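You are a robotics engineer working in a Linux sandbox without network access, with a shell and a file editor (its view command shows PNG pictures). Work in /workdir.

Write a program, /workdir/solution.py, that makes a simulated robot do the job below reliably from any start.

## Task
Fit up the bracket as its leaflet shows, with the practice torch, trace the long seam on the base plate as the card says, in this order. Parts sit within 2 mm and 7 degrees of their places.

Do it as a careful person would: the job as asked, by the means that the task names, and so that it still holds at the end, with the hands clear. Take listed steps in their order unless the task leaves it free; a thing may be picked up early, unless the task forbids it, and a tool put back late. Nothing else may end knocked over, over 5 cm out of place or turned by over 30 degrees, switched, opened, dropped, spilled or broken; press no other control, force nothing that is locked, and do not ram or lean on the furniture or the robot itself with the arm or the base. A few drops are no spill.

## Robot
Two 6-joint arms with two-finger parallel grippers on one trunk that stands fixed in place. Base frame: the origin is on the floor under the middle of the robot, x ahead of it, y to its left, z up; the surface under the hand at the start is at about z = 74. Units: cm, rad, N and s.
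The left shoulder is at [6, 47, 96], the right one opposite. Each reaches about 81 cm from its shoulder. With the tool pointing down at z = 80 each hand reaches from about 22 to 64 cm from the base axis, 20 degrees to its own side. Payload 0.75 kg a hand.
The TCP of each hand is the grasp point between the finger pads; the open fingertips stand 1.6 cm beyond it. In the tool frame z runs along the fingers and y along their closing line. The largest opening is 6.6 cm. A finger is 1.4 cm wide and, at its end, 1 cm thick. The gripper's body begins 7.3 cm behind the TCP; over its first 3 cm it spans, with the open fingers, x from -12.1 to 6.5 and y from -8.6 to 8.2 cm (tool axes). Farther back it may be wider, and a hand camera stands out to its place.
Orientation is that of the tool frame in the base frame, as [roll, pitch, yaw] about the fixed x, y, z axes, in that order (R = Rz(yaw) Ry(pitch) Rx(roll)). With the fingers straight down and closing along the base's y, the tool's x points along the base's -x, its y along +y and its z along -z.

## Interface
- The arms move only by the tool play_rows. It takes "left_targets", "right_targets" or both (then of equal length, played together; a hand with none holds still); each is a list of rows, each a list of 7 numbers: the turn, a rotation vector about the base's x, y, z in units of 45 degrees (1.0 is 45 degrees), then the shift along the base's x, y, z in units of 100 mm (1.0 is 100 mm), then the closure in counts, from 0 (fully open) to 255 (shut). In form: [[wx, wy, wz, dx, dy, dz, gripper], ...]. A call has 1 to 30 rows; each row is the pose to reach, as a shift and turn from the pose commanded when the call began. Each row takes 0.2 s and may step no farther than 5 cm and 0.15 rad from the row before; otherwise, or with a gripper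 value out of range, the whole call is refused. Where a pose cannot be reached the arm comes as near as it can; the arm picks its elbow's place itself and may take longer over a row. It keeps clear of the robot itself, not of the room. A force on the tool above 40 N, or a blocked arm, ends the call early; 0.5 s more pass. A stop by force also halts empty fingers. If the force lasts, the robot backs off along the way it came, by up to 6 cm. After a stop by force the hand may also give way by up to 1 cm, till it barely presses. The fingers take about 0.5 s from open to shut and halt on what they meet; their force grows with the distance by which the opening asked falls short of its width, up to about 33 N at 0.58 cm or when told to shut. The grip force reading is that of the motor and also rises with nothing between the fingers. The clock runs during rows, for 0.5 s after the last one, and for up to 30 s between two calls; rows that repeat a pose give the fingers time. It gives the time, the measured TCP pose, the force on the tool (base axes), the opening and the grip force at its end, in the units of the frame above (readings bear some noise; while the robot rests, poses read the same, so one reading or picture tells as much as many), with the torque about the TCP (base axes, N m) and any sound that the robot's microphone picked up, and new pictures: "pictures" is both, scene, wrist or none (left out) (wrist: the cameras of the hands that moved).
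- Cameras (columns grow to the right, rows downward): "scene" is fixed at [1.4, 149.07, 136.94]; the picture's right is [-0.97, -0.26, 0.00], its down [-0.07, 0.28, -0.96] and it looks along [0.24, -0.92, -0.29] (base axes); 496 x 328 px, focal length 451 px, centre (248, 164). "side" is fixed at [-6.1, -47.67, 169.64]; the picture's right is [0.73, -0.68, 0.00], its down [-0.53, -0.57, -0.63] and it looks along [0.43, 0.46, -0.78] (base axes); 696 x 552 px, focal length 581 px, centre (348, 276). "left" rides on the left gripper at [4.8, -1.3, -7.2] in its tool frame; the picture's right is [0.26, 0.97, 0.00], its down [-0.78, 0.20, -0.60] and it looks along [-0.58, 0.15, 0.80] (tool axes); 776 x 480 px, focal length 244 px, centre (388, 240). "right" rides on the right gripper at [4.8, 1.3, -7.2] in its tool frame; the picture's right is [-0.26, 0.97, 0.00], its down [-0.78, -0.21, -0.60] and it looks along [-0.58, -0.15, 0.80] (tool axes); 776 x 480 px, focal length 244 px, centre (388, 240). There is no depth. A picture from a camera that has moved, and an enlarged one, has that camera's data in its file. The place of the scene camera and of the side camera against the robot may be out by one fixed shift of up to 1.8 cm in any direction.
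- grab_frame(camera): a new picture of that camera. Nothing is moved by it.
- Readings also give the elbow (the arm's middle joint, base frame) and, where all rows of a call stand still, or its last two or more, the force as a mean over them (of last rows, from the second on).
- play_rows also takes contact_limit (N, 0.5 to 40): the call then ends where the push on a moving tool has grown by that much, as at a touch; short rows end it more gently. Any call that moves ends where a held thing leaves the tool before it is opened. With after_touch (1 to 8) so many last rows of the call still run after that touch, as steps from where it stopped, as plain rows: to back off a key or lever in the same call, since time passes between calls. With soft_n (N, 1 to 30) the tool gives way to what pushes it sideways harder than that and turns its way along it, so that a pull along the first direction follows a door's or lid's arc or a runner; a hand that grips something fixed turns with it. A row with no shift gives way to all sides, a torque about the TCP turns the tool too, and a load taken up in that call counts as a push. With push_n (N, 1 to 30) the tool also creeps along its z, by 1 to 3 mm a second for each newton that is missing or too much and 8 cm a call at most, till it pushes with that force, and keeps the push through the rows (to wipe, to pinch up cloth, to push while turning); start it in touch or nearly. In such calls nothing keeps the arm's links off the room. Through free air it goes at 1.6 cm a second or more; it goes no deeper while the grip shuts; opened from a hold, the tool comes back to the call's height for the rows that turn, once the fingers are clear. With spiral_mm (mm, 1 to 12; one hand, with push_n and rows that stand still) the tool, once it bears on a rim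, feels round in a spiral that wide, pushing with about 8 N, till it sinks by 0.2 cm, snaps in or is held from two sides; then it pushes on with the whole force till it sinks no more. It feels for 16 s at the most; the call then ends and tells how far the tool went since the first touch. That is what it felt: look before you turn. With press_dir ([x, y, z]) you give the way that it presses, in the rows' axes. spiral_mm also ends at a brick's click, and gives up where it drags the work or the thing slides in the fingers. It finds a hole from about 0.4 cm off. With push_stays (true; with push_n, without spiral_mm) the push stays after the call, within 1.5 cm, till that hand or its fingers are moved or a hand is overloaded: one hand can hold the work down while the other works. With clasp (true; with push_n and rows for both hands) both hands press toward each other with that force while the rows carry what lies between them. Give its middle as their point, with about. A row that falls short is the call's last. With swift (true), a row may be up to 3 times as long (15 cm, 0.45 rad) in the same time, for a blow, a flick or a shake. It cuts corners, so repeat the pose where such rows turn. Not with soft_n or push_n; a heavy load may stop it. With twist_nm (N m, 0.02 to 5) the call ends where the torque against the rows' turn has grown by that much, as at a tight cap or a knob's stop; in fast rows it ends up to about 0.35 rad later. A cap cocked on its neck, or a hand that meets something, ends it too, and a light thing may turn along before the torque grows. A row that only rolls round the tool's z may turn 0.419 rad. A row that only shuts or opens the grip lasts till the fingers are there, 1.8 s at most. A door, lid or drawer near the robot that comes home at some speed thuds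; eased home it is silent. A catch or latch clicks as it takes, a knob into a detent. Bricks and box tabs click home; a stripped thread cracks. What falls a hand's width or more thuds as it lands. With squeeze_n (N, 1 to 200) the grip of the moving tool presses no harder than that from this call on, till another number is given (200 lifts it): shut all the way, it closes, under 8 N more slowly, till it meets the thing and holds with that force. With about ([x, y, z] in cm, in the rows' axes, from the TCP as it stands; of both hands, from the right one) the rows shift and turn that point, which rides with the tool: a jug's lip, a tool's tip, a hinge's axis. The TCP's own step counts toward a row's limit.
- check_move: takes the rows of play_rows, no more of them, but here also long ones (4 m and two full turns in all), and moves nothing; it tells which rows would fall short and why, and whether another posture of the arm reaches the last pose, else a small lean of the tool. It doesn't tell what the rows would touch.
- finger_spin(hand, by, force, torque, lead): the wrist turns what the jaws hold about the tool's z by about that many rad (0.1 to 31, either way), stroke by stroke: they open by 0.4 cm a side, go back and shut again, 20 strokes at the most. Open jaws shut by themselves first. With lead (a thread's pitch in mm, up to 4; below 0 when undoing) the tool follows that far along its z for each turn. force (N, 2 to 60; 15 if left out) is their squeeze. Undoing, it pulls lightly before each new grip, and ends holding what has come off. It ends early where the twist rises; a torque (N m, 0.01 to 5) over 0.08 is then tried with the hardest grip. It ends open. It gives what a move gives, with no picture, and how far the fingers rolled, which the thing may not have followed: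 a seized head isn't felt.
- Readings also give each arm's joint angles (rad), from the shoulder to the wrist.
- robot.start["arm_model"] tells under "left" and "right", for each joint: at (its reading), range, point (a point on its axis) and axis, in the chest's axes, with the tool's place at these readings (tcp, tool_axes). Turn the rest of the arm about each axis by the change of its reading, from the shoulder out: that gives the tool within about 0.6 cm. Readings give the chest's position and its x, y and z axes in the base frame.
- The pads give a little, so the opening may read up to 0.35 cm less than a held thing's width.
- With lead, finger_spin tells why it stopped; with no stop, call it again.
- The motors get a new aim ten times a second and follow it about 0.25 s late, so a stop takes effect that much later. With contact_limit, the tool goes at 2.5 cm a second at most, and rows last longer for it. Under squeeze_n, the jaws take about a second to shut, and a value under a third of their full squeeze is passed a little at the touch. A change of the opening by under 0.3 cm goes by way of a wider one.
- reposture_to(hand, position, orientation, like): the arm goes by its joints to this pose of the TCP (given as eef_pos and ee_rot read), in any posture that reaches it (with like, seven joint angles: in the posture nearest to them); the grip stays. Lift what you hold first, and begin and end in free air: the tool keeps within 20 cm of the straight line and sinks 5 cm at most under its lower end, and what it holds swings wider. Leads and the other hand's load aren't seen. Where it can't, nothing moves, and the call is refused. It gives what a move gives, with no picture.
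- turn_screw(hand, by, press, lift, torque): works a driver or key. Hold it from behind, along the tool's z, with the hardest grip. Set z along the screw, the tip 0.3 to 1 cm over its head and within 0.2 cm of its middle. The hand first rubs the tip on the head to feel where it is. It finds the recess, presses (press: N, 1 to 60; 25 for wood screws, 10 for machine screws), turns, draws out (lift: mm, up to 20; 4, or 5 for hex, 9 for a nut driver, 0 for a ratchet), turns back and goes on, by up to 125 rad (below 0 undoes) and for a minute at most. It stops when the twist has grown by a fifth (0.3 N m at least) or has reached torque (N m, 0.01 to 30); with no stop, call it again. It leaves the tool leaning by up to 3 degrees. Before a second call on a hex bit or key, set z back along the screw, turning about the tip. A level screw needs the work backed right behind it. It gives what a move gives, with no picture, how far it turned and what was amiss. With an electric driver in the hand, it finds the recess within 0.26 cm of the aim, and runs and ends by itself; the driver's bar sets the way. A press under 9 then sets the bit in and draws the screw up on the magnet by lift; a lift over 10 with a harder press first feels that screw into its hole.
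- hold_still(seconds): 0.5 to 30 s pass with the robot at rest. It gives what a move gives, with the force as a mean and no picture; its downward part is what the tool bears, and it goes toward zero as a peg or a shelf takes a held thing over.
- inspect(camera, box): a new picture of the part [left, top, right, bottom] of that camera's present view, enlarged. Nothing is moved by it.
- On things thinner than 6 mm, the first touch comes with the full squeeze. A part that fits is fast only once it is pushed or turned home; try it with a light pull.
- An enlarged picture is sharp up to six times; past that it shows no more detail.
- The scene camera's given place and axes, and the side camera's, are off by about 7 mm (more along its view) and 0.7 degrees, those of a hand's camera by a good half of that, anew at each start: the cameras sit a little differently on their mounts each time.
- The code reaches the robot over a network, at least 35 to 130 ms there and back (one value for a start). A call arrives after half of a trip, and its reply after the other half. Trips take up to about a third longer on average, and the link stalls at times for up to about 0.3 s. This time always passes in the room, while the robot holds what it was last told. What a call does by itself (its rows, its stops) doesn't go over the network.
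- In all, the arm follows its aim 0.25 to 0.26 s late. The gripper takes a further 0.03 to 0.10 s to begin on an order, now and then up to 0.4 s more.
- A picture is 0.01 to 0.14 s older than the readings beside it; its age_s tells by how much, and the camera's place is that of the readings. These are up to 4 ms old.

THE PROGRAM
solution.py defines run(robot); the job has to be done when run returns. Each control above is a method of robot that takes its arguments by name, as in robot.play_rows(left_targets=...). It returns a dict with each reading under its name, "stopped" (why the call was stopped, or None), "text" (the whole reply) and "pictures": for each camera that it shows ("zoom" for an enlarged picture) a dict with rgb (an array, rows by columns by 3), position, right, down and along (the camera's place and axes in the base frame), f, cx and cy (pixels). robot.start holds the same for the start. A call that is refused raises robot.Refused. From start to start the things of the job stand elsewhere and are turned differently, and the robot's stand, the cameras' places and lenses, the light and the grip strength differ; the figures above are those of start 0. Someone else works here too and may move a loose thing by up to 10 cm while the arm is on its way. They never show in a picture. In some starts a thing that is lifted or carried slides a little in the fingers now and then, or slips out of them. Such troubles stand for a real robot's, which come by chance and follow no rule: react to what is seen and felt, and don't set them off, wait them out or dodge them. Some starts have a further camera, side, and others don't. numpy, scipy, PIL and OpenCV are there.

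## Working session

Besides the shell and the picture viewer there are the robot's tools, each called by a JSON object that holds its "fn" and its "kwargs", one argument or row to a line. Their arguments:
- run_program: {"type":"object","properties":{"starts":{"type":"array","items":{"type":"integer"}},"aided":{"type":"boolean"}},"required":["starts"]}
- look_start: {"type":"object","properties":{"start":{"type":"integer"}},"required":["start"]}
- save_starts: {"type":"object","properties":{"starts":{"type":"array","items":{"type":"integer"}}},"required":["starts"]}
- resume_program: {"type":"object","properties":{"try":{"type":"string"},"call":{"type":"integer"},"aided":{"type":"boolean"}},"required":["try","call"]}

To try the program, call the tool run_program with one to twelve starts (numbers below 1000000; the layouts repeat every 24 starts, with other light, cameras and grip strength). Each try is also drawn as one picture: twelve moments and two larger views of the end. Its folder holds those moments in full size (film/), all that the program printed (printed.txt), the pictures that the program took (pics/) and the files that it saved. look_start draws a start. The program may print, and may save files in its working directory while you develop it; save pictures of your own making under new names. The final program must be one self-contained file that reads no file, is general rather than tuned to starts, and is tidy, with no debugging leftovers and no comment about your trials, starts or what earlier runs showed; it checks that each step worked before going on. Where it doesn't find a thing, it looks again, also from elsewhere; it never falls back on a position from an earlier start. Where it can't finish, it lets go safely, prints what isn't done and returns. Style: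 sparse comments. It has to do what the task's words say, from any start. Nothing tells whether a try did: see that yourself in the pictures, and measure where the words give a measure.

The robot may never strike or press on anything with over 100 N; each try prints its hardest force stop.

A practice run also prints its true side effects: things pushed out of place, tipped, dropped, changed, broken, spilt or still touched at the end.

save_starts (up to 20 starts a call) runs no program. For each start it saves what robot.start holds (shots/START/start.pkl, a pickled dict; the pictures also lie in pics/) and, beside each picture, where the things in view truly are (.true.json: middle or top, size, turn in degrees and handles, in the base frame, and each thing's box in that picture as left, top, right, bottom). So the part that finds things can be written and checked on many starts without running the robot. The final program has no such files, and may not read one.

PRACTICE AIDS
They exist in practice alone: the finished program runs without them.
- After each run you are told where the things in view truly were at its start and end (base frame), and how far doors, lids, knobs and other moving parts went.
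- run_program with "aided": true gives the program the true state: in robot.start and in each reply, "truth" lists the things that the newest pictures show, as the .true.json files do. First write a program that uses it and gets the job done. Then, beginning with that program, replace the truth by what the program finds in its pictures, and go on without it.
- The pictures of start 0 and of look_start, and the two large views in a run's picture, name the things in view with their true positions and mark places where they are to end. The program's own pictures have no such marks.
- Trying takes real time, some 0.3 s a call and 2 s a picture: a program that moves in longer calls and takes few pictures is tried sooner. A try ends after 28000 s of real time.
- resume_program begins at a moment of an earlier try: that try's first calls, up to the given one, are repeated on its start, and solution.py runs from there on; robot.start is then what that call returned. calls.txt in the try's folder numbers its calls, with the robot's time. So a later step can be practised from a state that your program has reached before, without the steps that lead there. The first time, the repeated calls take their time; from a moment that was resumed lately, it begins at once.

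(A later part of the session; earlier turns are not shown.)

{"fn": "run_program", "kwargs": {
  "starts": [20,96,97,98,100,102,103,104,105,106],
  "aided": true
}}

```text
start 20: the program ran to its end; ended at 1696 s after 696 calls; force stops 0; side effects: none; picture: runs/033_start20/film.png
truly, at the start (base frame, cm): base plate middle [37.1, 6.5, 76.7], turned -96.0 degrees; web plate middle [58.5, 4.3, 77.9], turned -96.0 degrees; small gusset middle [48.5, 8.6, 77.5], turned -6.0 degrees; end plate middle [48.2, 2.1, 78.2], turned -6.0 degrees; red lock pin middle [60.5, -5.7, 76.1], turned 84.0 degrees; red lock pin middle [66.5, 5.0, 76.2], turned 161.0 degrees; practice torch middle [52.3, -31.7, 78.0], turned 109.0 degrees; cream parts board middle [46.6, 5.5, 75.7], turned -96.0 degrees
truly, at the end (base frame, cm): base plate middle [56.7, -23.9, 77.1], turned -90.0 degrees; web plate middle [58.3, -23.5, 80.1], turned -90.0 degrees; small gusset middle [56.1, -18.1, 79.7], turned 0.0 degrees; end plate middle [56.7, -31.0, 80.4], turned 0.0 degrees; red lock pin middle [56.6, -33.7, 77.6], turned -79.0 degrees; red lock pin middle [56.6, -14.3, 77.6], turned -134.0 degrees; practice torch middle [38.9, -21.5, 75.5], turned -126.0 degrees
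truly, parts that move: teal mailer left inner wall turns from 90 (shut) to 0 (open) degrees: -0 at the start, -0 to -0 on the way, -0 at the end; teal mailer left wall top turns from 90 (shut) to 0 (open) degrees: -0 at the start, -0 to -0 on the way, -0 at the end; teal mailer left back ear turns from 90 (shut) to 0 (open) degrees: 0 at the start, 0 to 0 on the way, 0 at the end

start 96: the program ran to its end; ended at 1426 s after 585 calls; force stops 0; side effects: none; picture: runs/033_start96/film.png
truly, at the start (base frame, cm): base plate middle [39.8, -9.4, 74.9], turned -60.0 degrees; web plate middle [53.7, 16.4, 77.9], turned -88.0 degrees; small gusset middle [43.1, 19.2, 77.5], turned 2.0 degrees; end plate middle [43.8, 12.8, 78.2], turned 2.0 degrees; red lock pin middle [27.9, 25.5, 77.4], turned 150.0 degrees; red lock pin middle [62.2, 21.7, 76.2], turned 34.0 degrees; practice torch middle [46.5, -37.8, 76.4], turned -48.0 degrees; torch run card middle [69.4, -32.9, 87.3], turned -98.0 degrees
truly, at the end (base frame, cm): base plate middle [51.7, -13.9, 77.1], turned -90.0 degrees; web plate middle [53.3, -13.5, 80.1], turned -90.0 degrees; small gusset middle [51.1, -8.1, 79.7], turned 0.0 degrees; end plate middle [51.7, -21.1, 80.4], turned 0.0 degrees; red lock pin middle [51.6, -4.3, 77.6], turned -145.0 degrees; red lock pin middle [51.6, -23.7, 77.7], turned 112.0 degrees; practice torch middle [34.2, -5.0, 78.5], turned -150.0 degrees; teal mailer left inner wall middle [38.6, -63.4, 74.1], turned to -0.0 degrees (shut 90.0, open 0.0); cream parts board middle [41.7, 15.9, 75.7], turned -88.0 degrees; teal mailer left wall top middle [38.6, -66.5, 74.1], turned to -0.0 degrees (shut 90.0, open 0.0)
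truly, parts that move: teal mailer left inner wall turns from 90 (shut) to 0 (open) degrees: -0 at the start, -0 to -0 on the way, -0 at the end; teal mailer left wall top turns from 90 (shut) to 0 (open) degrees: -0 at the start, -0 to -0 on the way, -0 at the end; teal mailer left back ear turns from 90 (shut) to 0 (open) degrees: 0 at the start, 0 to 0 on the way, 0 at the end; teal mailer left outer wall turns from 90 (shut) to 0 (open) degrees: -0 at the start, -0 to -0 on the way, -0 at the end; teal mailer left front ear turns from 90 (shut) to 0 (open) degrees: -0 at the start, -0 to -0 on the way, -0 at the end; teal mailer lid turns from 90 (shut) to 0 (open) degrees: -0 at the start, -0 to -0 on the way, -0 at the end; teal mailer back wall turns from 90 (shut) to 0 (open) degrees: -0 at the start, -0 to -0 on the way, -0 at the end; teal mailer left lid wing turns from 90 (shut) to 0 (open) degrees: 0 at the start, 0 to 0 on the way, 0 at the end

start 97: the program ran to its end; ended at 1631 s after 633 calls; force stops 0; side effects: br plate on the floor; picture: runs/033_start97/film.png
truly, at the start (base frame, cm): base plate middle [42.2, 4.5, 76.7], turned -86.0 degrees; web plate middle [63.7, 5.9, 77.9], turned -86.0 degrees; small gusset middle [53.0, 8.4, 77.5], turned 4.0 degrees; end plate middle [53.9, 2.0, 78.2], turned 4.0 degrees; red lock pin middle [46.8, -12.1, 76.2], turned -128.0 degrees; red lock pin middle [43.6, -35.6, 76.2], turned 137.0 degrees; practice torch middle [41.6, -27.1, 75.5], turned -81.0 degrees
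truly, at the end (base frame, cm): base plate middle [22.3, 14.5, 4.0], turned 18.0 degrees; web plate middle [63.7, 6.0, 77.9], turned -87.0 degrees; small gusset middle [53.1, 8.6, 77.5], turned 3.0 degrees; end plate middle [53.9, 2.3, 78.2], turned 3.0 degrees; red lock pin middle [46.8, -12.1, 76.2], turned -128.0 degrees; red lock pin middle [43.6, -35.6, 76.2], turned 137.0 degrees; practice torch middle [41.6, -27.1, 75.5], turned -81.0 degrees
truly, parts that move: teal mailer left inner wall turns from 90 (shut) to 0 (open) degrees: -0 at the start, -0 to -0 on the way, -0 at the end; teal mailer left outer wall turns from 90 (shut) to 0 (open) degrees: -0 at the start, -0 to -0 on the way, -0 at the end; teal mailer left front ear turns from 90 (shut) to 0 (open) degrees: -0 at the start, -0 to -0 on the way, -0 at the end; teal mailer left back ear turns from 90 (shut) to 0 (open) degrees: 0 at the start, 0 to 0 on the way, 0 at the end; teal mailer left wall top turns from 90 (shut) to 0 (open) degrees: -0 at the start, -0 to -0 on the way, -0 at the end; teal mailer left lid wing turns from 90 (shut) to 0 (open) degrees: 0 at the start, 0 to 0 on the way, 0 at the end; teal mailer back wall turns from 90 (shut) to 0 (open) degrees: -0 at the start, -0 to -0 on the way, -0 at the end; teal mailer lid turns from 90 (shut) to 0 (open) degrees: -0 at the start, -0 to -0 on the way, -0 at the end
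Stopped: not found: base
Not done: base, pin 0, pin 1, web, gusset, end, seam

start 98: the program ran to its end; ended at 986 s after 492 calls; force stops 0; side effects: none; picture: runs/033_start98/film.png
truly, at the start (base frame, cm): base plate middle [33.0, 23.1, 76.7], turned -90.0 degrees; web plate middle [54.5, 23.1, 77.9], turned -90.0 degrees; small gusset middle [44.0, 26.3, 77.5], turned 0.0 degrees; end plate middle [44.5, 19.9, 78.2], turned 0.0 degrees; red lock pin middle [49.3, 7.1, 74.9], turned 0.0 degrees; red lock pin middle [58.7, -10.6, 76.2], turned 36.0 degrees; practice torch middle [40.4, -11.6, 76.1], turned 72.0 degrees; cream parts board middle [42.5, 23.1, 75.7], turned -90.0 degrees; torch run card middle [75.1, -35.2, 87.3], turned -99.0 degrees
truly, at the end (base frame, cm): base plate middle [51.6, -8.9, 77.1], turned -90.0 degrees; web plate middle [53.3, -8.5, 80.1], turned -90.0 degrees; small gusset middle [51.0, -3.1, 79.7], turned 0.0 degrees; end plate middle [51.7, -16.0, 80.4], turned 0.0 degrees; red lock pin middle [51.6, -18.7, 77.7], turned 37.0 degrees; red lock pin middle [51.6, 0.7, 77.6], turned 101.0 degrees; practice torch middle [34.4, -8.7, 75.5], turned -1.0 degrees; cream parts board middle [42.5, 23.1, 75.7], turned -90.0 degrees; teal mailer left inner wall middle [38.6, -58.4, 74.1], turned to -0.0 degrees (shut 90.0, open 0.0); teal mailer left wall top middle [38.6, -61.5, 74.1], turned to -0.0 degrees (shut 90.0, open 0.0); teal mailer left outer wall middle [38.6, -64.7, 74.1], turned to -0.0 degrees (shut 90.0, open 0.0)
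truly, parts that move: teal mailer left inner wall turns from 90 (shut) to 0 (open) degrees: -0 at the start, -0 to -0 on the way, -0 at the end; teal mailer left wall top turns from 90 (shut) to 0 (open) degrees: -0 at the start, -0 to -0 on the way, -0 at the end; teal mailer left outer wall turns from 90 (shut) to 0 (open) degrees: -0 at the start, -0 to -0 on the way, -0 at the end; teal mailer left front ear turns from 90 (shut) to 0 (open) degrees: -0 at the start, -0 to -0 on the way, -0 at the end; teal mailer left back ear turns from 90 (shut) to 0 (open) degrees: 0 at the start, 0 to 0 on the way, 0 at the end; teal mailer left lid wing turns from 90 (shut) to 0 (open) degrees: 0 at the start, 0 to 0 on the way, 0 at the end

start 100: the program ran to its end; ended at 902 s after 466 calls; force stops 0; side effects: none; picture: runs/033_start100/film.png
truly, at the start (base frame, cm): base plate middle [32.5, 2.2, 76.7], turned -82.0 degrees; web plate middle [53.8, 5.3, 77.9], turned -82.0 degrees; small gusset middle [43.0, 7.0, 77.5], turned 8.0 degrees; end plate middle [44.3, 0.7, 78.2], turned 8.0 degrees; red lock pin middle [50.7, -18.6, 77.2], turned 140.0 degrees; red lock pin middle [42.4, -25.3, 76.2], turned 131.0 degrees; practice torch middle [46.8, -39.9, 75.5], turned -88.0 degrees; cream parts board middle [41.9, 3.6, 75.7], turned -82.0 degrees; leaflet middle [73.2, -3.4, 87.3], turned -89.0 degrees
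truly, at the end (base frame, cm): base plate middle [51.7, -23.9, 77.1], turned -90.0 degrees; web plate middle [53.3, -23.5, 80.1], turned -90.0 degrees; small gusset middle [51.1, -18.1, 79.7], turned 0.0 degrees; end plate middle [51.7, -31.0, 80.4], turned 0.0 degrees; red lock pin middle [51.6, -14.3, 77.6], turned -145.0 degrees; red lock pin middle [51.6, -33.7, 77.6], turned -124.0 degrees; practice torch middle [46.9, -39.9, 75.5], turned -87.0 degrees
truly, parts that move: teal mailer left inner wall turns from 90 (shut) to 0 (open) degrees: -0 at the start, -0 to -0 on the way, -0 at the end; teal mailer left wall top turns from 90 (shut) to 0 (open) degrees: -0 at the start, -0 to -0 on the way, -0 at the end; teal mailer left outer wall turns from 90 (shut) to 0 (open) degrees: -0 at the start, -0 to -0 on the way, -0 at the end; teal mailer left back ear turns from 90 (shut) to 0 (open) degrees: 0 at the start, 0 to 0 on the way, 0 at the end; teal mailer left lid wing turns from 90 (shut) to 0 (open) degrees: 0 at the start, 0 to 0 on the way, 0 at the end; teal mailer left front ear turns from 90 (shut) to 0 (open) degrees: -0 at the start, -0 to -0 on the way, -0 at the end

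start 102: the program ran to its end; ended at 893 s after 469 calls; force stops 0; side effects: none; picture: runs/033_start102/film.png
truly, at the start (base frame, cm): base plate middle [37.0, 12.3, 76.7], turned -99.0 degrees; web plate middle [58.3, 9.0, 77.9], turned -99.0 degrees; small gusset middle [48.4, 13.8, 77.5], turned -9.0 degrees; end plate middle [47.9, 7.4, 78.2], turned -9.0 degrees; red lock pin middle [51.8, -0.1, 77.4], turned 81.0 degrees; red lock pin middle [38.8, -10.8, 76.2], turned -171.0 degrees; practice torch middle [34.1, -26.2, 75.5], turned 138.0 degrees; cream parts board middle [46.4, 10.8, 75.7], turned -99.0 degrees; torch run card middle [64.9, -49.7, 87.3], turned -106.0 degrees
truly, at the end (base frame, cm): base plate middle [51.6, -19.0, 77.1], turned -90.0 degrees; web plate middle [53.3, -18.6, 80.1], turned -90.0 degrees; small gusset middle [51.1, -13.1, 79.7], turned 0.0 degrees; end plate middle [51.6, -26.1, 80.4], turned 0.0 degrees; red lock pin middle [51.6, -9.3, 77.6], turned 99.0 degrees; red lock pin middle [51.6, -28.7, 77.6], turned 168.0 degrees; practice torch middle [34.1, -26.3, 75.5], turned 137.0 degrees; torch run card middle [64.9, -49.7, 87.3], turned -106.0 degrees
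truly, parts that move: teal mailer left inner wall turns from 90 (shut) to 0 (open) degrees: -0 at the start, -0 to -0 on the way, -0 at the end; teal mailer left wall top turns from 90 (shut) to 0 (open) degrees: -0 at the start, -0 to -0 on the way, -0 at the end

start 103: the program ran to its end; ended at 1256 s after 498 calls; force stops 0; side effects: none; picture: runs/033_start103/film.png
truly, at the start (base frame, cm): base plate middle [33.1, 16.7, 76.7], turned -96.0 degrees; web plate middle [54.5, 14.6, 77.9], turned -96.0 degrees; small gusset middle [44.4, 18.8, 77.5], turned -6.0 degrees; end plate middle [44.2, 12.4, 78.2], turned -6.0 degrees; red lock pin middle [63.6, 15.2, 76.2], turned -144.0 degrees; red lock pin middle [55.1, 25.7, 77.4], turned 143.0 degrees; practice torch middle [35.9, -12.3, 75.5], turned 147.0 degrees
truly, at the end (base frame, cm): base plate middle [51.6, -13.9, 77.1], turned -90.0 degrees; web plate middle [53.2, -13.6, 80.1], turned -90.0 degrees; small gusset middle [51.1, -8.1, 79.7], turned -1.0 degrees; end plate middle [51.6, -21.1, 80.4], turned 0.0 degrees; red lock pin middle [51.6, -23.7, 77.6], turned -141.0 degrees; red lock pin middle [51.6, -4.3, 77.6], turned 82.0 degrees; practice torch middle [36.0, -12.2, 75.5], turned 147.0 degrees; teal mailer left inner wall middle [38.6, -63.4, 74.1], turned to -0.0 degrees (shut 90.0, open 0.0); cream parts board middle [42.5, 15.8, 75.7], turned -96.0 degrees
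truly, parts that move: teal mailer left inner wall turns from 90 (shut) to 0 (open) degrees: -0 at the start, -0 to -0 on the way, -0 at the end; teal mailer left wall top turns from 90 (shut) to 0 (open) degrees: -0 at the start, -0 to -0 on the way, -0 at the end

start 104: the program ran to its end; ended at 1002 s after 487 calls; force stops 0; side effects: none; picture: runs/033_start104/film.png
truly, at the start (base frame, cm): base plate middle [34.5, 12.6, 76.7], turned -93.0 degrees; web plate middle [56.0, 11.5, 77.9], turned -93.0 degrees; small gusset middle [45.7, 15.2, 77.5], turned -3.0 degrees; end plate middle [45.8, 8.8, 78.2], turned -3.0 degrees; red lock pin middle [42.2, -3.3, 76.2], turned 116.0 degrees; red lock pin middle [29.5, -18.8, 76.2], turned 47.0 degrees; practice torch middle [56.0, -25.3, 76.1], turned -130.0 degrees; cream parts board middle [44.0, 12.1, 75.7], turned -93.0 degrees; torch run card middle [79.6, -41.4, 87.3], turned -94.0 degrees
truly, at the end (base frame, cm): base plate middle [51.6, -19.0, 77.1], turned -90.0 degrees; web plate middle [53.3, -18.5, 80.1], turned -90.0 degrees; small gusset middle [51.1, -13.1, 79.7], turned -1.0 degrees; end plate middle [51.6, -26.1, 80.4], turned -1.0 degrees; red lock pin middle [51.6, -9.3, 77.7], turned 122.0 degrees; red lock pin middle [51.6, -28.7, 77.6], turned 47.0 degrees; practice torch middle [33.5, -9.8, 75.5], turned 29.0 degrees
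truly, parts that move: teal mailer left inner wall turns from 90 (shut) to 0 (open) degrees: -0 at the start, -0 to -0 on the way, -0 at the end; teal mailer left wall top turns from 90 (shut) to 0 (open) degrees: -0 at the start, -0 to -0 on the way, -0 at the end

start 105: the program ran to its end; ended at 1010 s after 502 calls; force stops 0; side effects: none; picture: runs/033_start105/film.png
truly, at the start (base frame, cm): base plate middle [40.6, 12.8, 76.7], turned -89.0 degrees; web plate middle [62.1, 13.2, 77.9], turned -89.0 degrees; small gusset middle [51.6, 16.2, 77.5], turned 1.0 degrees; end plate middle [52.2, 9.8, 78.2], turned 1.0 degrees; red lock pin middle [46.9, 22.9, 77.4], turned -65.0 degrees; red lock pin middle [30.8, 1.3, 76.2], turned -108.0 degrees; practice torch middle [56.8, -32.4, 75.5], turned -91.0 degrees; cream parts board middle [50.1, 13.0, 75.7], turned -89.0 degrees
truly, at the end (base frame, cm): base plate middle [56.7, -14.0, 77.1], turned -90.0 degrees; web plate middle [58.3, -13.6, 80.1], turned -90.0 degrees; small gusset middle [56.1, -8.1, 79.7], turned 0.0 degrees; end plate middle [56.7, -21.0, 80.4], turned 0.0 degrees; red lock pin middle [56.6, -4.3, 77.6], turned -151.0 degrees; red lock pin middle [56.6, -23.7, 77.7], turned 172.0 degrees; practice torch middle [56.8, -32.4, 75.5], turned -91.0 degrees; teal mailer left inner wall middle [43.6, -63.4, 74.1], turned to -0.0 degrees (shut 90.0, open 0.0)
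truly, parts that move: teal mailer left inner wall turns from 90 (shut) to 0 (open) degrees: -0 at the start, -0 to -0 on the way, -0 at the end; teal mailer left wall top turns from 90 (shut) to 0 (open) degrees: -0 at the start, -0 to -0 on the way, -0 at the end; teal mailer left back ear turns from 90 (shut) to 0 (open) degrees: 0 at the start, 0 to 0 on the way, 0 at the end; teal mailer left outer wall turns from 90 (shut) to 0 (open) degrees: -0 at the start, -0 to -0 on the way, -0 at the end; teal mailer left front ear turns from 90 (shut) to 0 (open) degrees: -0 at the start, -0 to -0 on the way, -0 at the end; teal mailer left lid wing turns from 90 (shut) to 0 (open) degrees: 0 at the start, 0 to 0 on the way, 0 at the end
Stopped: no way to move the torch
Not done: seam

start 106: the program ran to its end; ended at 928 s after 461 calls; force stops 0; side effects: none; picture: runs/033_start106/film.png
truly, at the start (base frame, cm): base plate middle [34.0, 10.2, 76.7], turned -93.0 degrees; web plate middle [55.4, 9.0, 77.9], turned -93.0 degrees; small gusset middle [45.2, 12.8, 77.5], turned -3.0 degrees; end plate middle [45.3, 6.4, 78.2], turned -3.0 degrees; red lock pin middle [52.0, 25.9, 76.2], turned -128.0 degrees; red lock pin middle [36.3, -10.1, 76.2], turned 58.0 degrees; practice torch middle [36.1, -28.3, 75.5], turned -41.0 degrees; cream parts board middle [43.4, 9.7, 75.7], turned -93.0 degrees
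truly, at the end (base frame, cm): base plate middle [51.6, -18.9, 77.1], turned -90.0 degrees; web plate middle [53.3, -18.5, 80.1], turned -90.0 degrees; small gusset middle [51.1, -13.1, 79.7], turned 0.0 degrees; end plate middle [51.7, -26.1, 80.4], turned 0.0 degrees; red lock pin middle [51.6, -9.3, 77.6], turned 131.0 degrees; red lock pin middle [51.6, -28.7, 77.7], turned 29.0 degrees; practice torch middle [36.0, -28.3, 75.5], turned -41.0 degrees
truly, parts that move: teal mailer left inner wall turns from 90 (shut) to 0 (open) degrees: -0 at the start, -0 to -0 on the way, -0 at the end; teal mailer left wall top turns from 90 (shut) to 0 (open) degrees: -0 at the start, -0 to -0 on the way, -0 at the end; teal mailer left outer wall turns from 90 (shut) to 0 (open) degrees: -0 at the start, -0 to -0 on the way, -0 at the end
```

```bash
cd /workdir && python3 sm.py 033
```

```text
start100 misstorch |60 base |127 pin 0 snap |172 pin 1 snap |218 web passR |287 gusset |333 end |374 seam tip0.33 bead1.0/1.0 cpu223
start102 |48 base passR |107 pin 0 snap |154 pin 1 snap |195 web passR |258 gusset passR |336 end |379 seam tip0.34 bead0.80/0.80 cpu193
start103 misstorch,pin1 misspin1 |59 base passR |116 pin 0 layR snap |184 pin 0 layR snap |255 web passR slid |311 gusset passR slid |371 end slid |417 seam tip0.36 bead0.98/0.98 cpu572
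start104 |50 base passR |139 pin 0 snap |184 pin 0 snap |225 web passR |288 gusset passR slid |345 end |390 seam tip0.32 bead0.85/0.85 cpu240
start105 |50 base passR STOP !63 Lost('base') |83 base passR |142 pin 0 STOP !157 Lost('pin 0') |174 pin 0 snap |219 pin 0 snap |266 web passR slid |326 gusset passR |387 end passR slid |451 seam !451 Trouble('no way to move the torch') |467 seam !467 Trouble('no way to move the torch') |478 seam !478 Trouble('no way to move the torch') |489 seam !489 Trouble('no way to move the torch') |500 seam !500 Trouble('no way to move the torch') cpu380
start106 |50 base passR |105 pin 0 snap |149 pin 1 snap |194 web passR |259 gusset passR |320 end |363 seam tip0.35 bead0.96/0.96 cpu252
start20 missrest |56 base passR slid |137 pin 0 layR snap |207 pin 0 passR layR snap |326 web passL !348 Trouble('the left hand does not make out the web') misstorch |374 web passL slid passR |448 gusset passR |490 gusset passL passR |567 end slid |610 seam slid tip0.37 bead1.0/1.0 cpu573
start96 misspin0,pin1 misspin1 !120 Trouble('not found: pin 1') misspin1 |139 base |207 pin 0 snap |248 pin 0 layR snap |314 web passR |378 gusset passR |439 end |484 seam tip0.42 bead1.0/1.0 passL cpu606
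start97 missrest,pin1 |49 base passR !65 Lost('base') missgusset |84 base passR !92 Lost('base') thud, thud STOP !97 Lost('base') missbase !203 Trouble('not found: base') missbase !311 Trouble('not found: base') missbase !420 Trouble('not found: base') missbase !523 Trouble('not found: base') missbase !629 Trouble('not found: base') cpu767
start98 |49 base passR slid |137 pin 0 snap |185 pin 1 passR snap |249 web |290 gusset |332 end passR |393 seam tip0.34 bead0.0/0.0 cpu219
```

```bash
cd /workdir && ls && wc -l src/*.py && ls runs | tail -15
```

```text
bead.py
dims.py
drops.py
dv.py
ed.py
errs.py
ex
fr.py
jl.py
mk.py
ov.py
pics
runs
s1.py
shots
slips.py
sm.py
solution.py
src
start0
sv.py
t1.py
t2.py
t3.py
t4.py
t5.py
t6.py
t7.py
t8.py
tools.py
tor.py
tq.sh
tr.sh
why.py
z.py
   200 src/a_geom.py
   141 src/b_models.py
   123 src/c_arm.py
    93 src/d_belief.py
   281 src/e_vision.py
    53 src/f_body.py
   283 src/g_rig.py
    98 src/h_eyes.py
   102 src/j_grasps.py
   225 src/k_plan.py
   436 src/m_skills.py
   202 src/n_survey.py
   217 src/p_job.py
    39 src/x_base.py
   132 src/y_dev.py
  2625 total
032_start15
032_start19
032_start20
032_start21
032_start5
033_start100
033_start102
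033_start103
033_start104
033_start105
033_start106
033_start20
033_start96
033_start97
033_start98
```

```bash
cd /workdir && cat src/k_plan.py
```

```text
# ---------------------------------------------------------------- planning

HANDOVER, LAY_DOWN, LIFT, LET_FALL, LEAST_ROOM = 2.0, 5.0, 3.0, 0.7, 0.1
Step = namedtuple('Step', 'action hand grasp run')


def with_lift(places, drag=np.zeros(3)):
    return np.stack([places, shifted(places, drag + LIFT * EZ)], -3)


def strain(hand, q, kind, lifts=True):
    """The cost of postures near the joints' limits, or near what the shoulder can lift."""
    cost, ok = np.full(len(q), np.inf), leeway(q) > 0.04
    excess = (shoulder_load(hand, q[ok], WEIGHT[kind]) - MOST_LIFT + 0.6).clip(0)
    cost[ok] = 2 * ramp(leeway(q[ok]), 0.45, 0.04) ** 2 + (2.5 * excess ** 2 if lifts else 0.6 * excess)
    return cost


def squeeze(room):
    return np.where(room > LEAST_ROOM, 1.5 * ramp(room, 0.65, LEAST_ROOM) ** 2, np.inf)


class Planner(Eyes):
    def fits(self, hand, name, grasps, runs, opens=True, lifts=False):
        """The cost of each grasp on each run of places (runs, stations, 4, 4); infinite where it does not fit."""
        run, grasp = np.indices((len(runs), len(grasps.pose))).reshape(2, -1)
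        stations = [(0, BACK_OFF)] * opens + [(k, 0) for k in range(runs.shape[1])]
        postures, cost = np.zeros((len(run), 0, 6)), np.zeros(len(run))
        for k, back in stations:
            tools = runs[run, k] @ backed(grasps.pose[grasp], back)
            q = np.full((len(run), 6), np.nan)
            high = apply(tools, PALM[hand].corners[:16])[..., 2].min(1) > TABLE + 0.5
            q[high] = self.joints(hand, tools[high], 1)
            postures = np.concatenate([postures, q[:, None]], 1)
            cost = np.maximum(cost, strain(hand, q, kind_of(name), lifts and k > 0))
            keep = np.isfinite(cost) & (abs(q - postures[:, -2:][:, 0]).max(1) < 1.2)
            run, grasp, postures, cost = run[keep], grasp[keep], postures[keep], cost[keep]
        obstacles, room = self.scenery([name]), np.ones(len(run))
        for (k, back), q in zip(stations, np.swapaxes(postures, 0, 1)):
            openings = (grasps.opening if opens and k == 0 else grasps.width)[grasp]
            for opening in np.unique(openings):
                some = (openings == opening) & (room > LEAST_ROOM)
                room[some] = np.minimum(room[some], self.room(hand, q[some], hand_skin(hand, opening), obstacles, 1))
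        costs = np.full((len(runs), len(grasps.pose)), np.inf)
        costs[run, grasp] = cost + squeeze(room)
        return costs

    def fits_at(self, hand, name, grasps, places, drag=np.zeros(3)):
        """The same for picking up or laying down at each place; also gives the runs of the best of its like poses."""
        runs = with_lift(places[:, None] @ like_poses(kind_of(name)), drag)
        costs = self.fits(hand, name, grasps, runs.reshape(-1, 2, 4, 4), lifts=True).reshape(runs.shape[:2] + (-1,))
        return costs.min(1), runs[np.arange(len(places))[:, None], costs.argmin(1)]

    def meeting_places(self, name, grasps):
        """Poses in the air for a handover, and each hand's cost for each grasp there."""
        rng = np.random.default_rng(0)
        turns = Rotation.random(500, rng).as_matrix()
        nearest = max(30, self.where('jig')[0, 3] + BENCH[0, 0] + 9)
        places = pose(rng.uniform([nearest, -10, 86], [nearest + 9, 10, 93], (500, 3)), turns) @ pose(-np.array(CENTRE_OF_MASS[kind_of(name)]))
        costs = np.full((2, len(places), len(grasps.pose)), np.inf, 'f4')
        for h, hand in enumerate(HANDS):
            along = turns @ grasps.pose[:, :3, 2].T
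            place, grasp = np.nonzero((along[:, 2] < 0.1) & (along[:, 1] * np.sign(SHOULDER[hand][1]) < 0.2))
            tools = places[place] @ grasps.pose[grasp]
            low = apply(tools, PALM[hand].corners)[..., 2].min(1) < TABLE + 10
            costs[h, place, grasp] = strain(hand, joints_for(hand, backed(tools, BACK_OFF / 2)), kind_of(name)) + 3 * low
        return places, costs

    def free_places(self, name, count=3):
        """Ways to lay a thing on clear parts of the table, away from the jig. A thin plate is let go just above it."""
        kind, obstacles = kind_of(name), self.scenery([name])
        spots = grid(np.arange(29.5, 56, 2.5), np.arange(-45, 30, 2.5), [TABLE + LET_FALL * (name in PLATES)])
        turns = spun(EZ, rad(np.arange(0, 360, 30)))
        places = []
        for rest in RESTS[kind]:
            options = pose(spots)[:, None] @ (turns if kind != 'pin' or abs(rest[2, 2]) < 0.9 else turns[:1]) @ rest
            points = apply(options, SKINS[kind][::len(SKINS[kind]) // 40 + 1])
            room = np.minimum(distances(points, obstacles, 7, 0).min(-1), self.inland(points))
            room = np.minimum(room, distances(points, [(WORK_SPACE, self.where('jig'))], 7, 0).min(-1))
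            merit = np.where(room > 1, room, -99) - 0.12 * norm(spots[:, :2] - [38, -8], axis=1)[:, None]
            for _ in range(count):
                best = merit.argmax(0)
                places += [options[spot, k] for k, spot in enumerate(best) if merit[spot, k] > -50]
                merit[norm(spots[:, None] - spots[best], axis=-1) < 15] = -99
        return np.array(places).reshape(-1, 4, 4)

    def liftings(self, name):
        """Ways to take a thing up: the pose that the shutting fingers give it, how much wider they open, and a drag.
        The web tips in its slots, a lying pin swivels, and a heavy plate may be drawn nearer."""
        parent, T, still = self.belief.parent[name], self.where(name), np.zeros(3)
        if parent in HANDS:
            return []
        if name == 'web' and parent == 'board':
            now = np.arcsin(T[2, 1])
            return [(T @ spun(EX, lean - now), abs(lean - now) * 11, still) for lean in [now, *rad([-12, 12, -22, 22])]]
        if kind_of(name) == 'pin':
            T, cap = pose(T[:3, 3], tool_axes(T[:3, 2], np.cross(EZ, T[:3, 2]) + 1e-6)), pose(apply(T, 1.1 * EZ))
            swivels = rad([0, -13, 13, -26, 26] if abs(T[2, 2]) < 0.5 else [0])
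            return [(cap @ spun(EZ, swivel) @ inv(cap) @ T, abs(swivel) * 1.5, still) for swivel in swivels]
        drags = np.vstack([ring([0, 0, 0], EZ, length, 12) for length in (4, 8)]) if name in ('base', 'web') and not parent else []
        points, obstacles = apply(T, SKINS[kind_of(name)]), self.scenery([name])
        return [(T, 0, drag) for drag in [still] + [drag for drag in drags if (points + drag)[:, 0].mean() > 28
                                                    and distances(points + drag, obstacles, 1, 0).min() > 0.5]]

    def hold_on(self, name):
        """The grasp by which a thing is held now."""
        hand = self.belief.parent[name]
        width = np.array([self.arms[hand].width])
        return Grasp(self.where(hand, name)[None], width, np.minimum(width + 1.6, MOST_OPEN), np.zeros(1))

    def can_go(self, name, runs):
        return np.isfinite(self.fits(self.belief.parent[name], name, self.hold_on(name), runs)).any()

    def pickings(self, name, grasps):
        """Each hand's cost for taking a thing up by each grasp, and the steps that do it."""
        cost, steps = np.full((2, len(grasps.pose)), np.inf), {}
        for (h, hand), (place, wider, drag) in itertools.product(enumerate(HANDS), self.liftings(name)):
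            wide = grasps._replace(opening=grasps.opening + wider)
            costs, lifts = self.fits_at(hand, name, wide, place[None], drag)
            extra = 5 * norm(place[:3, 2] - self.where(name)[:3, 2]) + norm(drag) ** 0.5 / 2
            offer = np.where(wide.opening <= MOST_OPEN, costs[0] + grasps.cost + extra, np.inf)
            for j in np.flatnonzero(offer < cost[h]):
                cost[h, j], steps[h, j] = offer[j], Step('pick', hand, Grasp(*(values[j] for values in wide)), lifts[0, j])
        return cost, steps

    def plan(self, name, runs, opens=True):
        """The first step on the cheapest way to hold a thing so that it can go along one of the runs, and the cost."""
        kind, holder = kind_of(name), self.belief.parent[name]
        grasps = grasps_of(kind)
        if holder in HANDS:
            grasps = Grasp(*map(np.concatenate, zip(grasps, self.hold_on(name))))
        ends = np.array([self.fits(hand, name, grasps, runs, opens) for hand in HANDS])
        finish, (cost, first) = ends.min(1), self.pickings(name, grasps)

        def step(action, h, j, place):
            return Step(action, HANDS[h], Grasp(*(values[j] for values in grasps)), place)

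        if holder in HANDS:
            cost[HANDS.index(holder), -1] = 0
            grasps.cost[-1] = np.inf
        least = (finish + grasps.cost).min()
        guess = grasps.cost + np.minimum(finish, HANDOVER + least)
        waiting = {HANDOVER: np.ones(cost.shape, bool), LAY_DOWN: np.ones(cost.shape, bool)}
        meeting = resting = None
        for _ in range(500):
            total = (cost + finish).min()
            bounds = {price: np.where(open_, cost + price + least, np.inf) for price, open_ in waiting.items()}
            price = min(bounds, key=lambda key: bounds[key].min())
            h, i = np.unravel_index(bounds[price].argmin(), cost.shape)
            if not bounds[price][h, i] < total - 1.0:
                break
            waiting[price][h, i] = False
            if price == HANDOVER:
                places, costs = meeting = meeting or self.meeting_places(name, grasps)
                both = costs[h, :, i, None] + costs[1 - h]
                offer, best = np.full(cost.shape, np.inf), np.tile(both.argmin(0), (2, 1))
                offer[1 - h] = cost[h, i] + price + both.min(0)
                for j in np.array_split(np.flatnonzero(offer[1 - h] + guess[1 - h] < total), 4):
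                    offer[1 - h, j] += crowding(HANDS[h], grasps, i, j)
                places = places[best][:, :, None]
            else:
                if resting is None:
                    spots = self.free_places(name, 2)
                    resting = [self.fits_at(hand, name, grasps, spots) for hand in HANDS]
                both = resting[h][0][:, i, None] + np.array([costs for costs, _ in resting])
                offer, places = cost[h, i] + price + both.min(1), resting[h][1][both.argmin(1), i]
            for k, j in zip(*np.nonzero((offer + guess < total) & (offer + grasps.cost < cost))):
                cost[k, j] = offer[k, j] + grasps.cost[j]
                first[k, j] = first.get((h, i)) or step('pass' if price == HANDOVER else 'lay', k, j, places[k, j])
        h, j = np.unravel_index((cost + finish).argmin(), cost.shape)
        return first.get((h, j)) or step('finish', h, j, runs[ends[h, :, j].argmin()]), (cost + finish).min()

    def shoves(self, name):
        """Ways to push a thing by one of its sides: the fingertips' poses against it, and strokes for them."""
        kind, T = kind_of(name), self.where(name)
        corners, middle = apply(T, SHAPES[kind].corners), apply(T, CENTRE_OF_MASS[kind])
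        hull, tips = ConvexHull(corners[:, :2]), fingertips((0, 180), 1.2 * (kind != 'pin'))
        for ends, side in zip(hull.simplices, hull.equations):
            if norm(np.subtract(*corners[ends, :2])) > 1.4:
                foot = np.r_[middle[:2] - side[:2] * (side @ np.r_[middle[:2], 1]), corners[:, 2].min() + 0.2]
                foot, backs = pose(foot, rot(EZ * np.arctan2(-side[1], -side[0]))), np.arange(0, 4, 0.2)
                skin = apply(foot @ shifted(tips.pose, -backs[:, None, None] * EX), hand_skin('left', tips.width[0]))
                clear = distances(skin, [(SHAPES[kind], T)], 1, 0).min(-1) > 0.5
                tools = shifted(tips.pose, -backs[clear.argmax(0), None] * EX)
                strokes = self.rng.uniform([0, 0, -0.05, 1, -0.3, 0], [0, 0, 0.05, 1, 0.3, 0], (40, 6)) * np.linspace(2, 12, 40)[:, None]
                yield foot, tips._replace(pose=tools, cost=np.where(clear.any(0), tips.cost, np.inf)), strokes

    def plan_shove(self, name):
        """A hand, its poses and opening for pushing a thing to where it is easier to grasp, and where that is."""
        T, grasps, obstacles, best = self.where(name), grasps_of(kind_of(name)), self.scenery([name]), (np.inf,)
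        for foot, tips, strokes in self.shoves(name):
            runs = foot @ nudge(strokes[:, None] * np.linspace(0, 1, 25)[:, None])
            points = apply(runs[:, ::3] @ inv(foot) @ T, SKINS[kind_of(name)]) + 0.3 * EZ
            room, inland = distances(points, obstacles, 3, 0).min(-1), self.inland(points)
            far = norm(points.mean(2)[:, :, None] - list(SHOULDER.values()), axis=-1).min(-1)
            merit = room - 0.5 * (far - 60).clip(0) + 0.5 * inland.clip(max=0)
            merit = merit[:, -1] - merit[:, 0]
            good = np.flatnonzero((room.min(1) > min(room[0, 0], 0.2) - 0.1) & (inland[:, -1] > min(inland[0, 0], 0) - 3))
            good = good[np.argsort(-merit[good])[:16]]
            if not len(good):
                continue
            places = runs[good, -1] @ inv(foot) @ T
            picking = np.min([(self.fits_at(hand, name, grasps, places)[0] + grasps.cost).min(1, initial=16) for hand in HANDS], 0)
            picking[(picking == 16) & (merit[good] < 0.5)] = np.inf
            for hand in HANDS:
                costs = self.fits(hand, name, tips, runs[good, ::12]) + tips.cost + (picking - merit[good])[:, None]
                k, j = np.unravel_index(costs.argmin(), costs.shape)
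                if costs[k, j] < best[0]:
                    best = costs[k, j], hand, runs[good[k]] @ tips.pose[j], tips.width[j], shifted(places[k], -0.5 * foot[:3, 0])
                    note('shove', name, hand, strokes[good[k]], picking[k], costs[k, j])
        return best[1:]


def crowding(hand, grasps, i, others):
    """The cost of the other hand taking these grasps while this hand has grasp i."""
    bulk, room = hand_bulk(hand, grasps.pose[i], grasps.opening[i]), np.ones(len(others))
    for stride, back in ((7, 0), (1, 0), (2, 1.5)):
        for opening in np.unique(grasps.opening[others]):
            some = (grasps.opening[others] == opening) & (room > LEAST_ROOM)
            skin = hand_skin(other(hand), opening)[::stride]
            gaps = distances(apply(backed(grasps.pose[others[some]], back), skin), bulk, 1.5, -99)
            room[some] = np.minimum(room[some], (gaps - 0.7 * ramp(-skin[:, 2], 0, 7)).min(1))
    return squeeze(room - 0.1)
```

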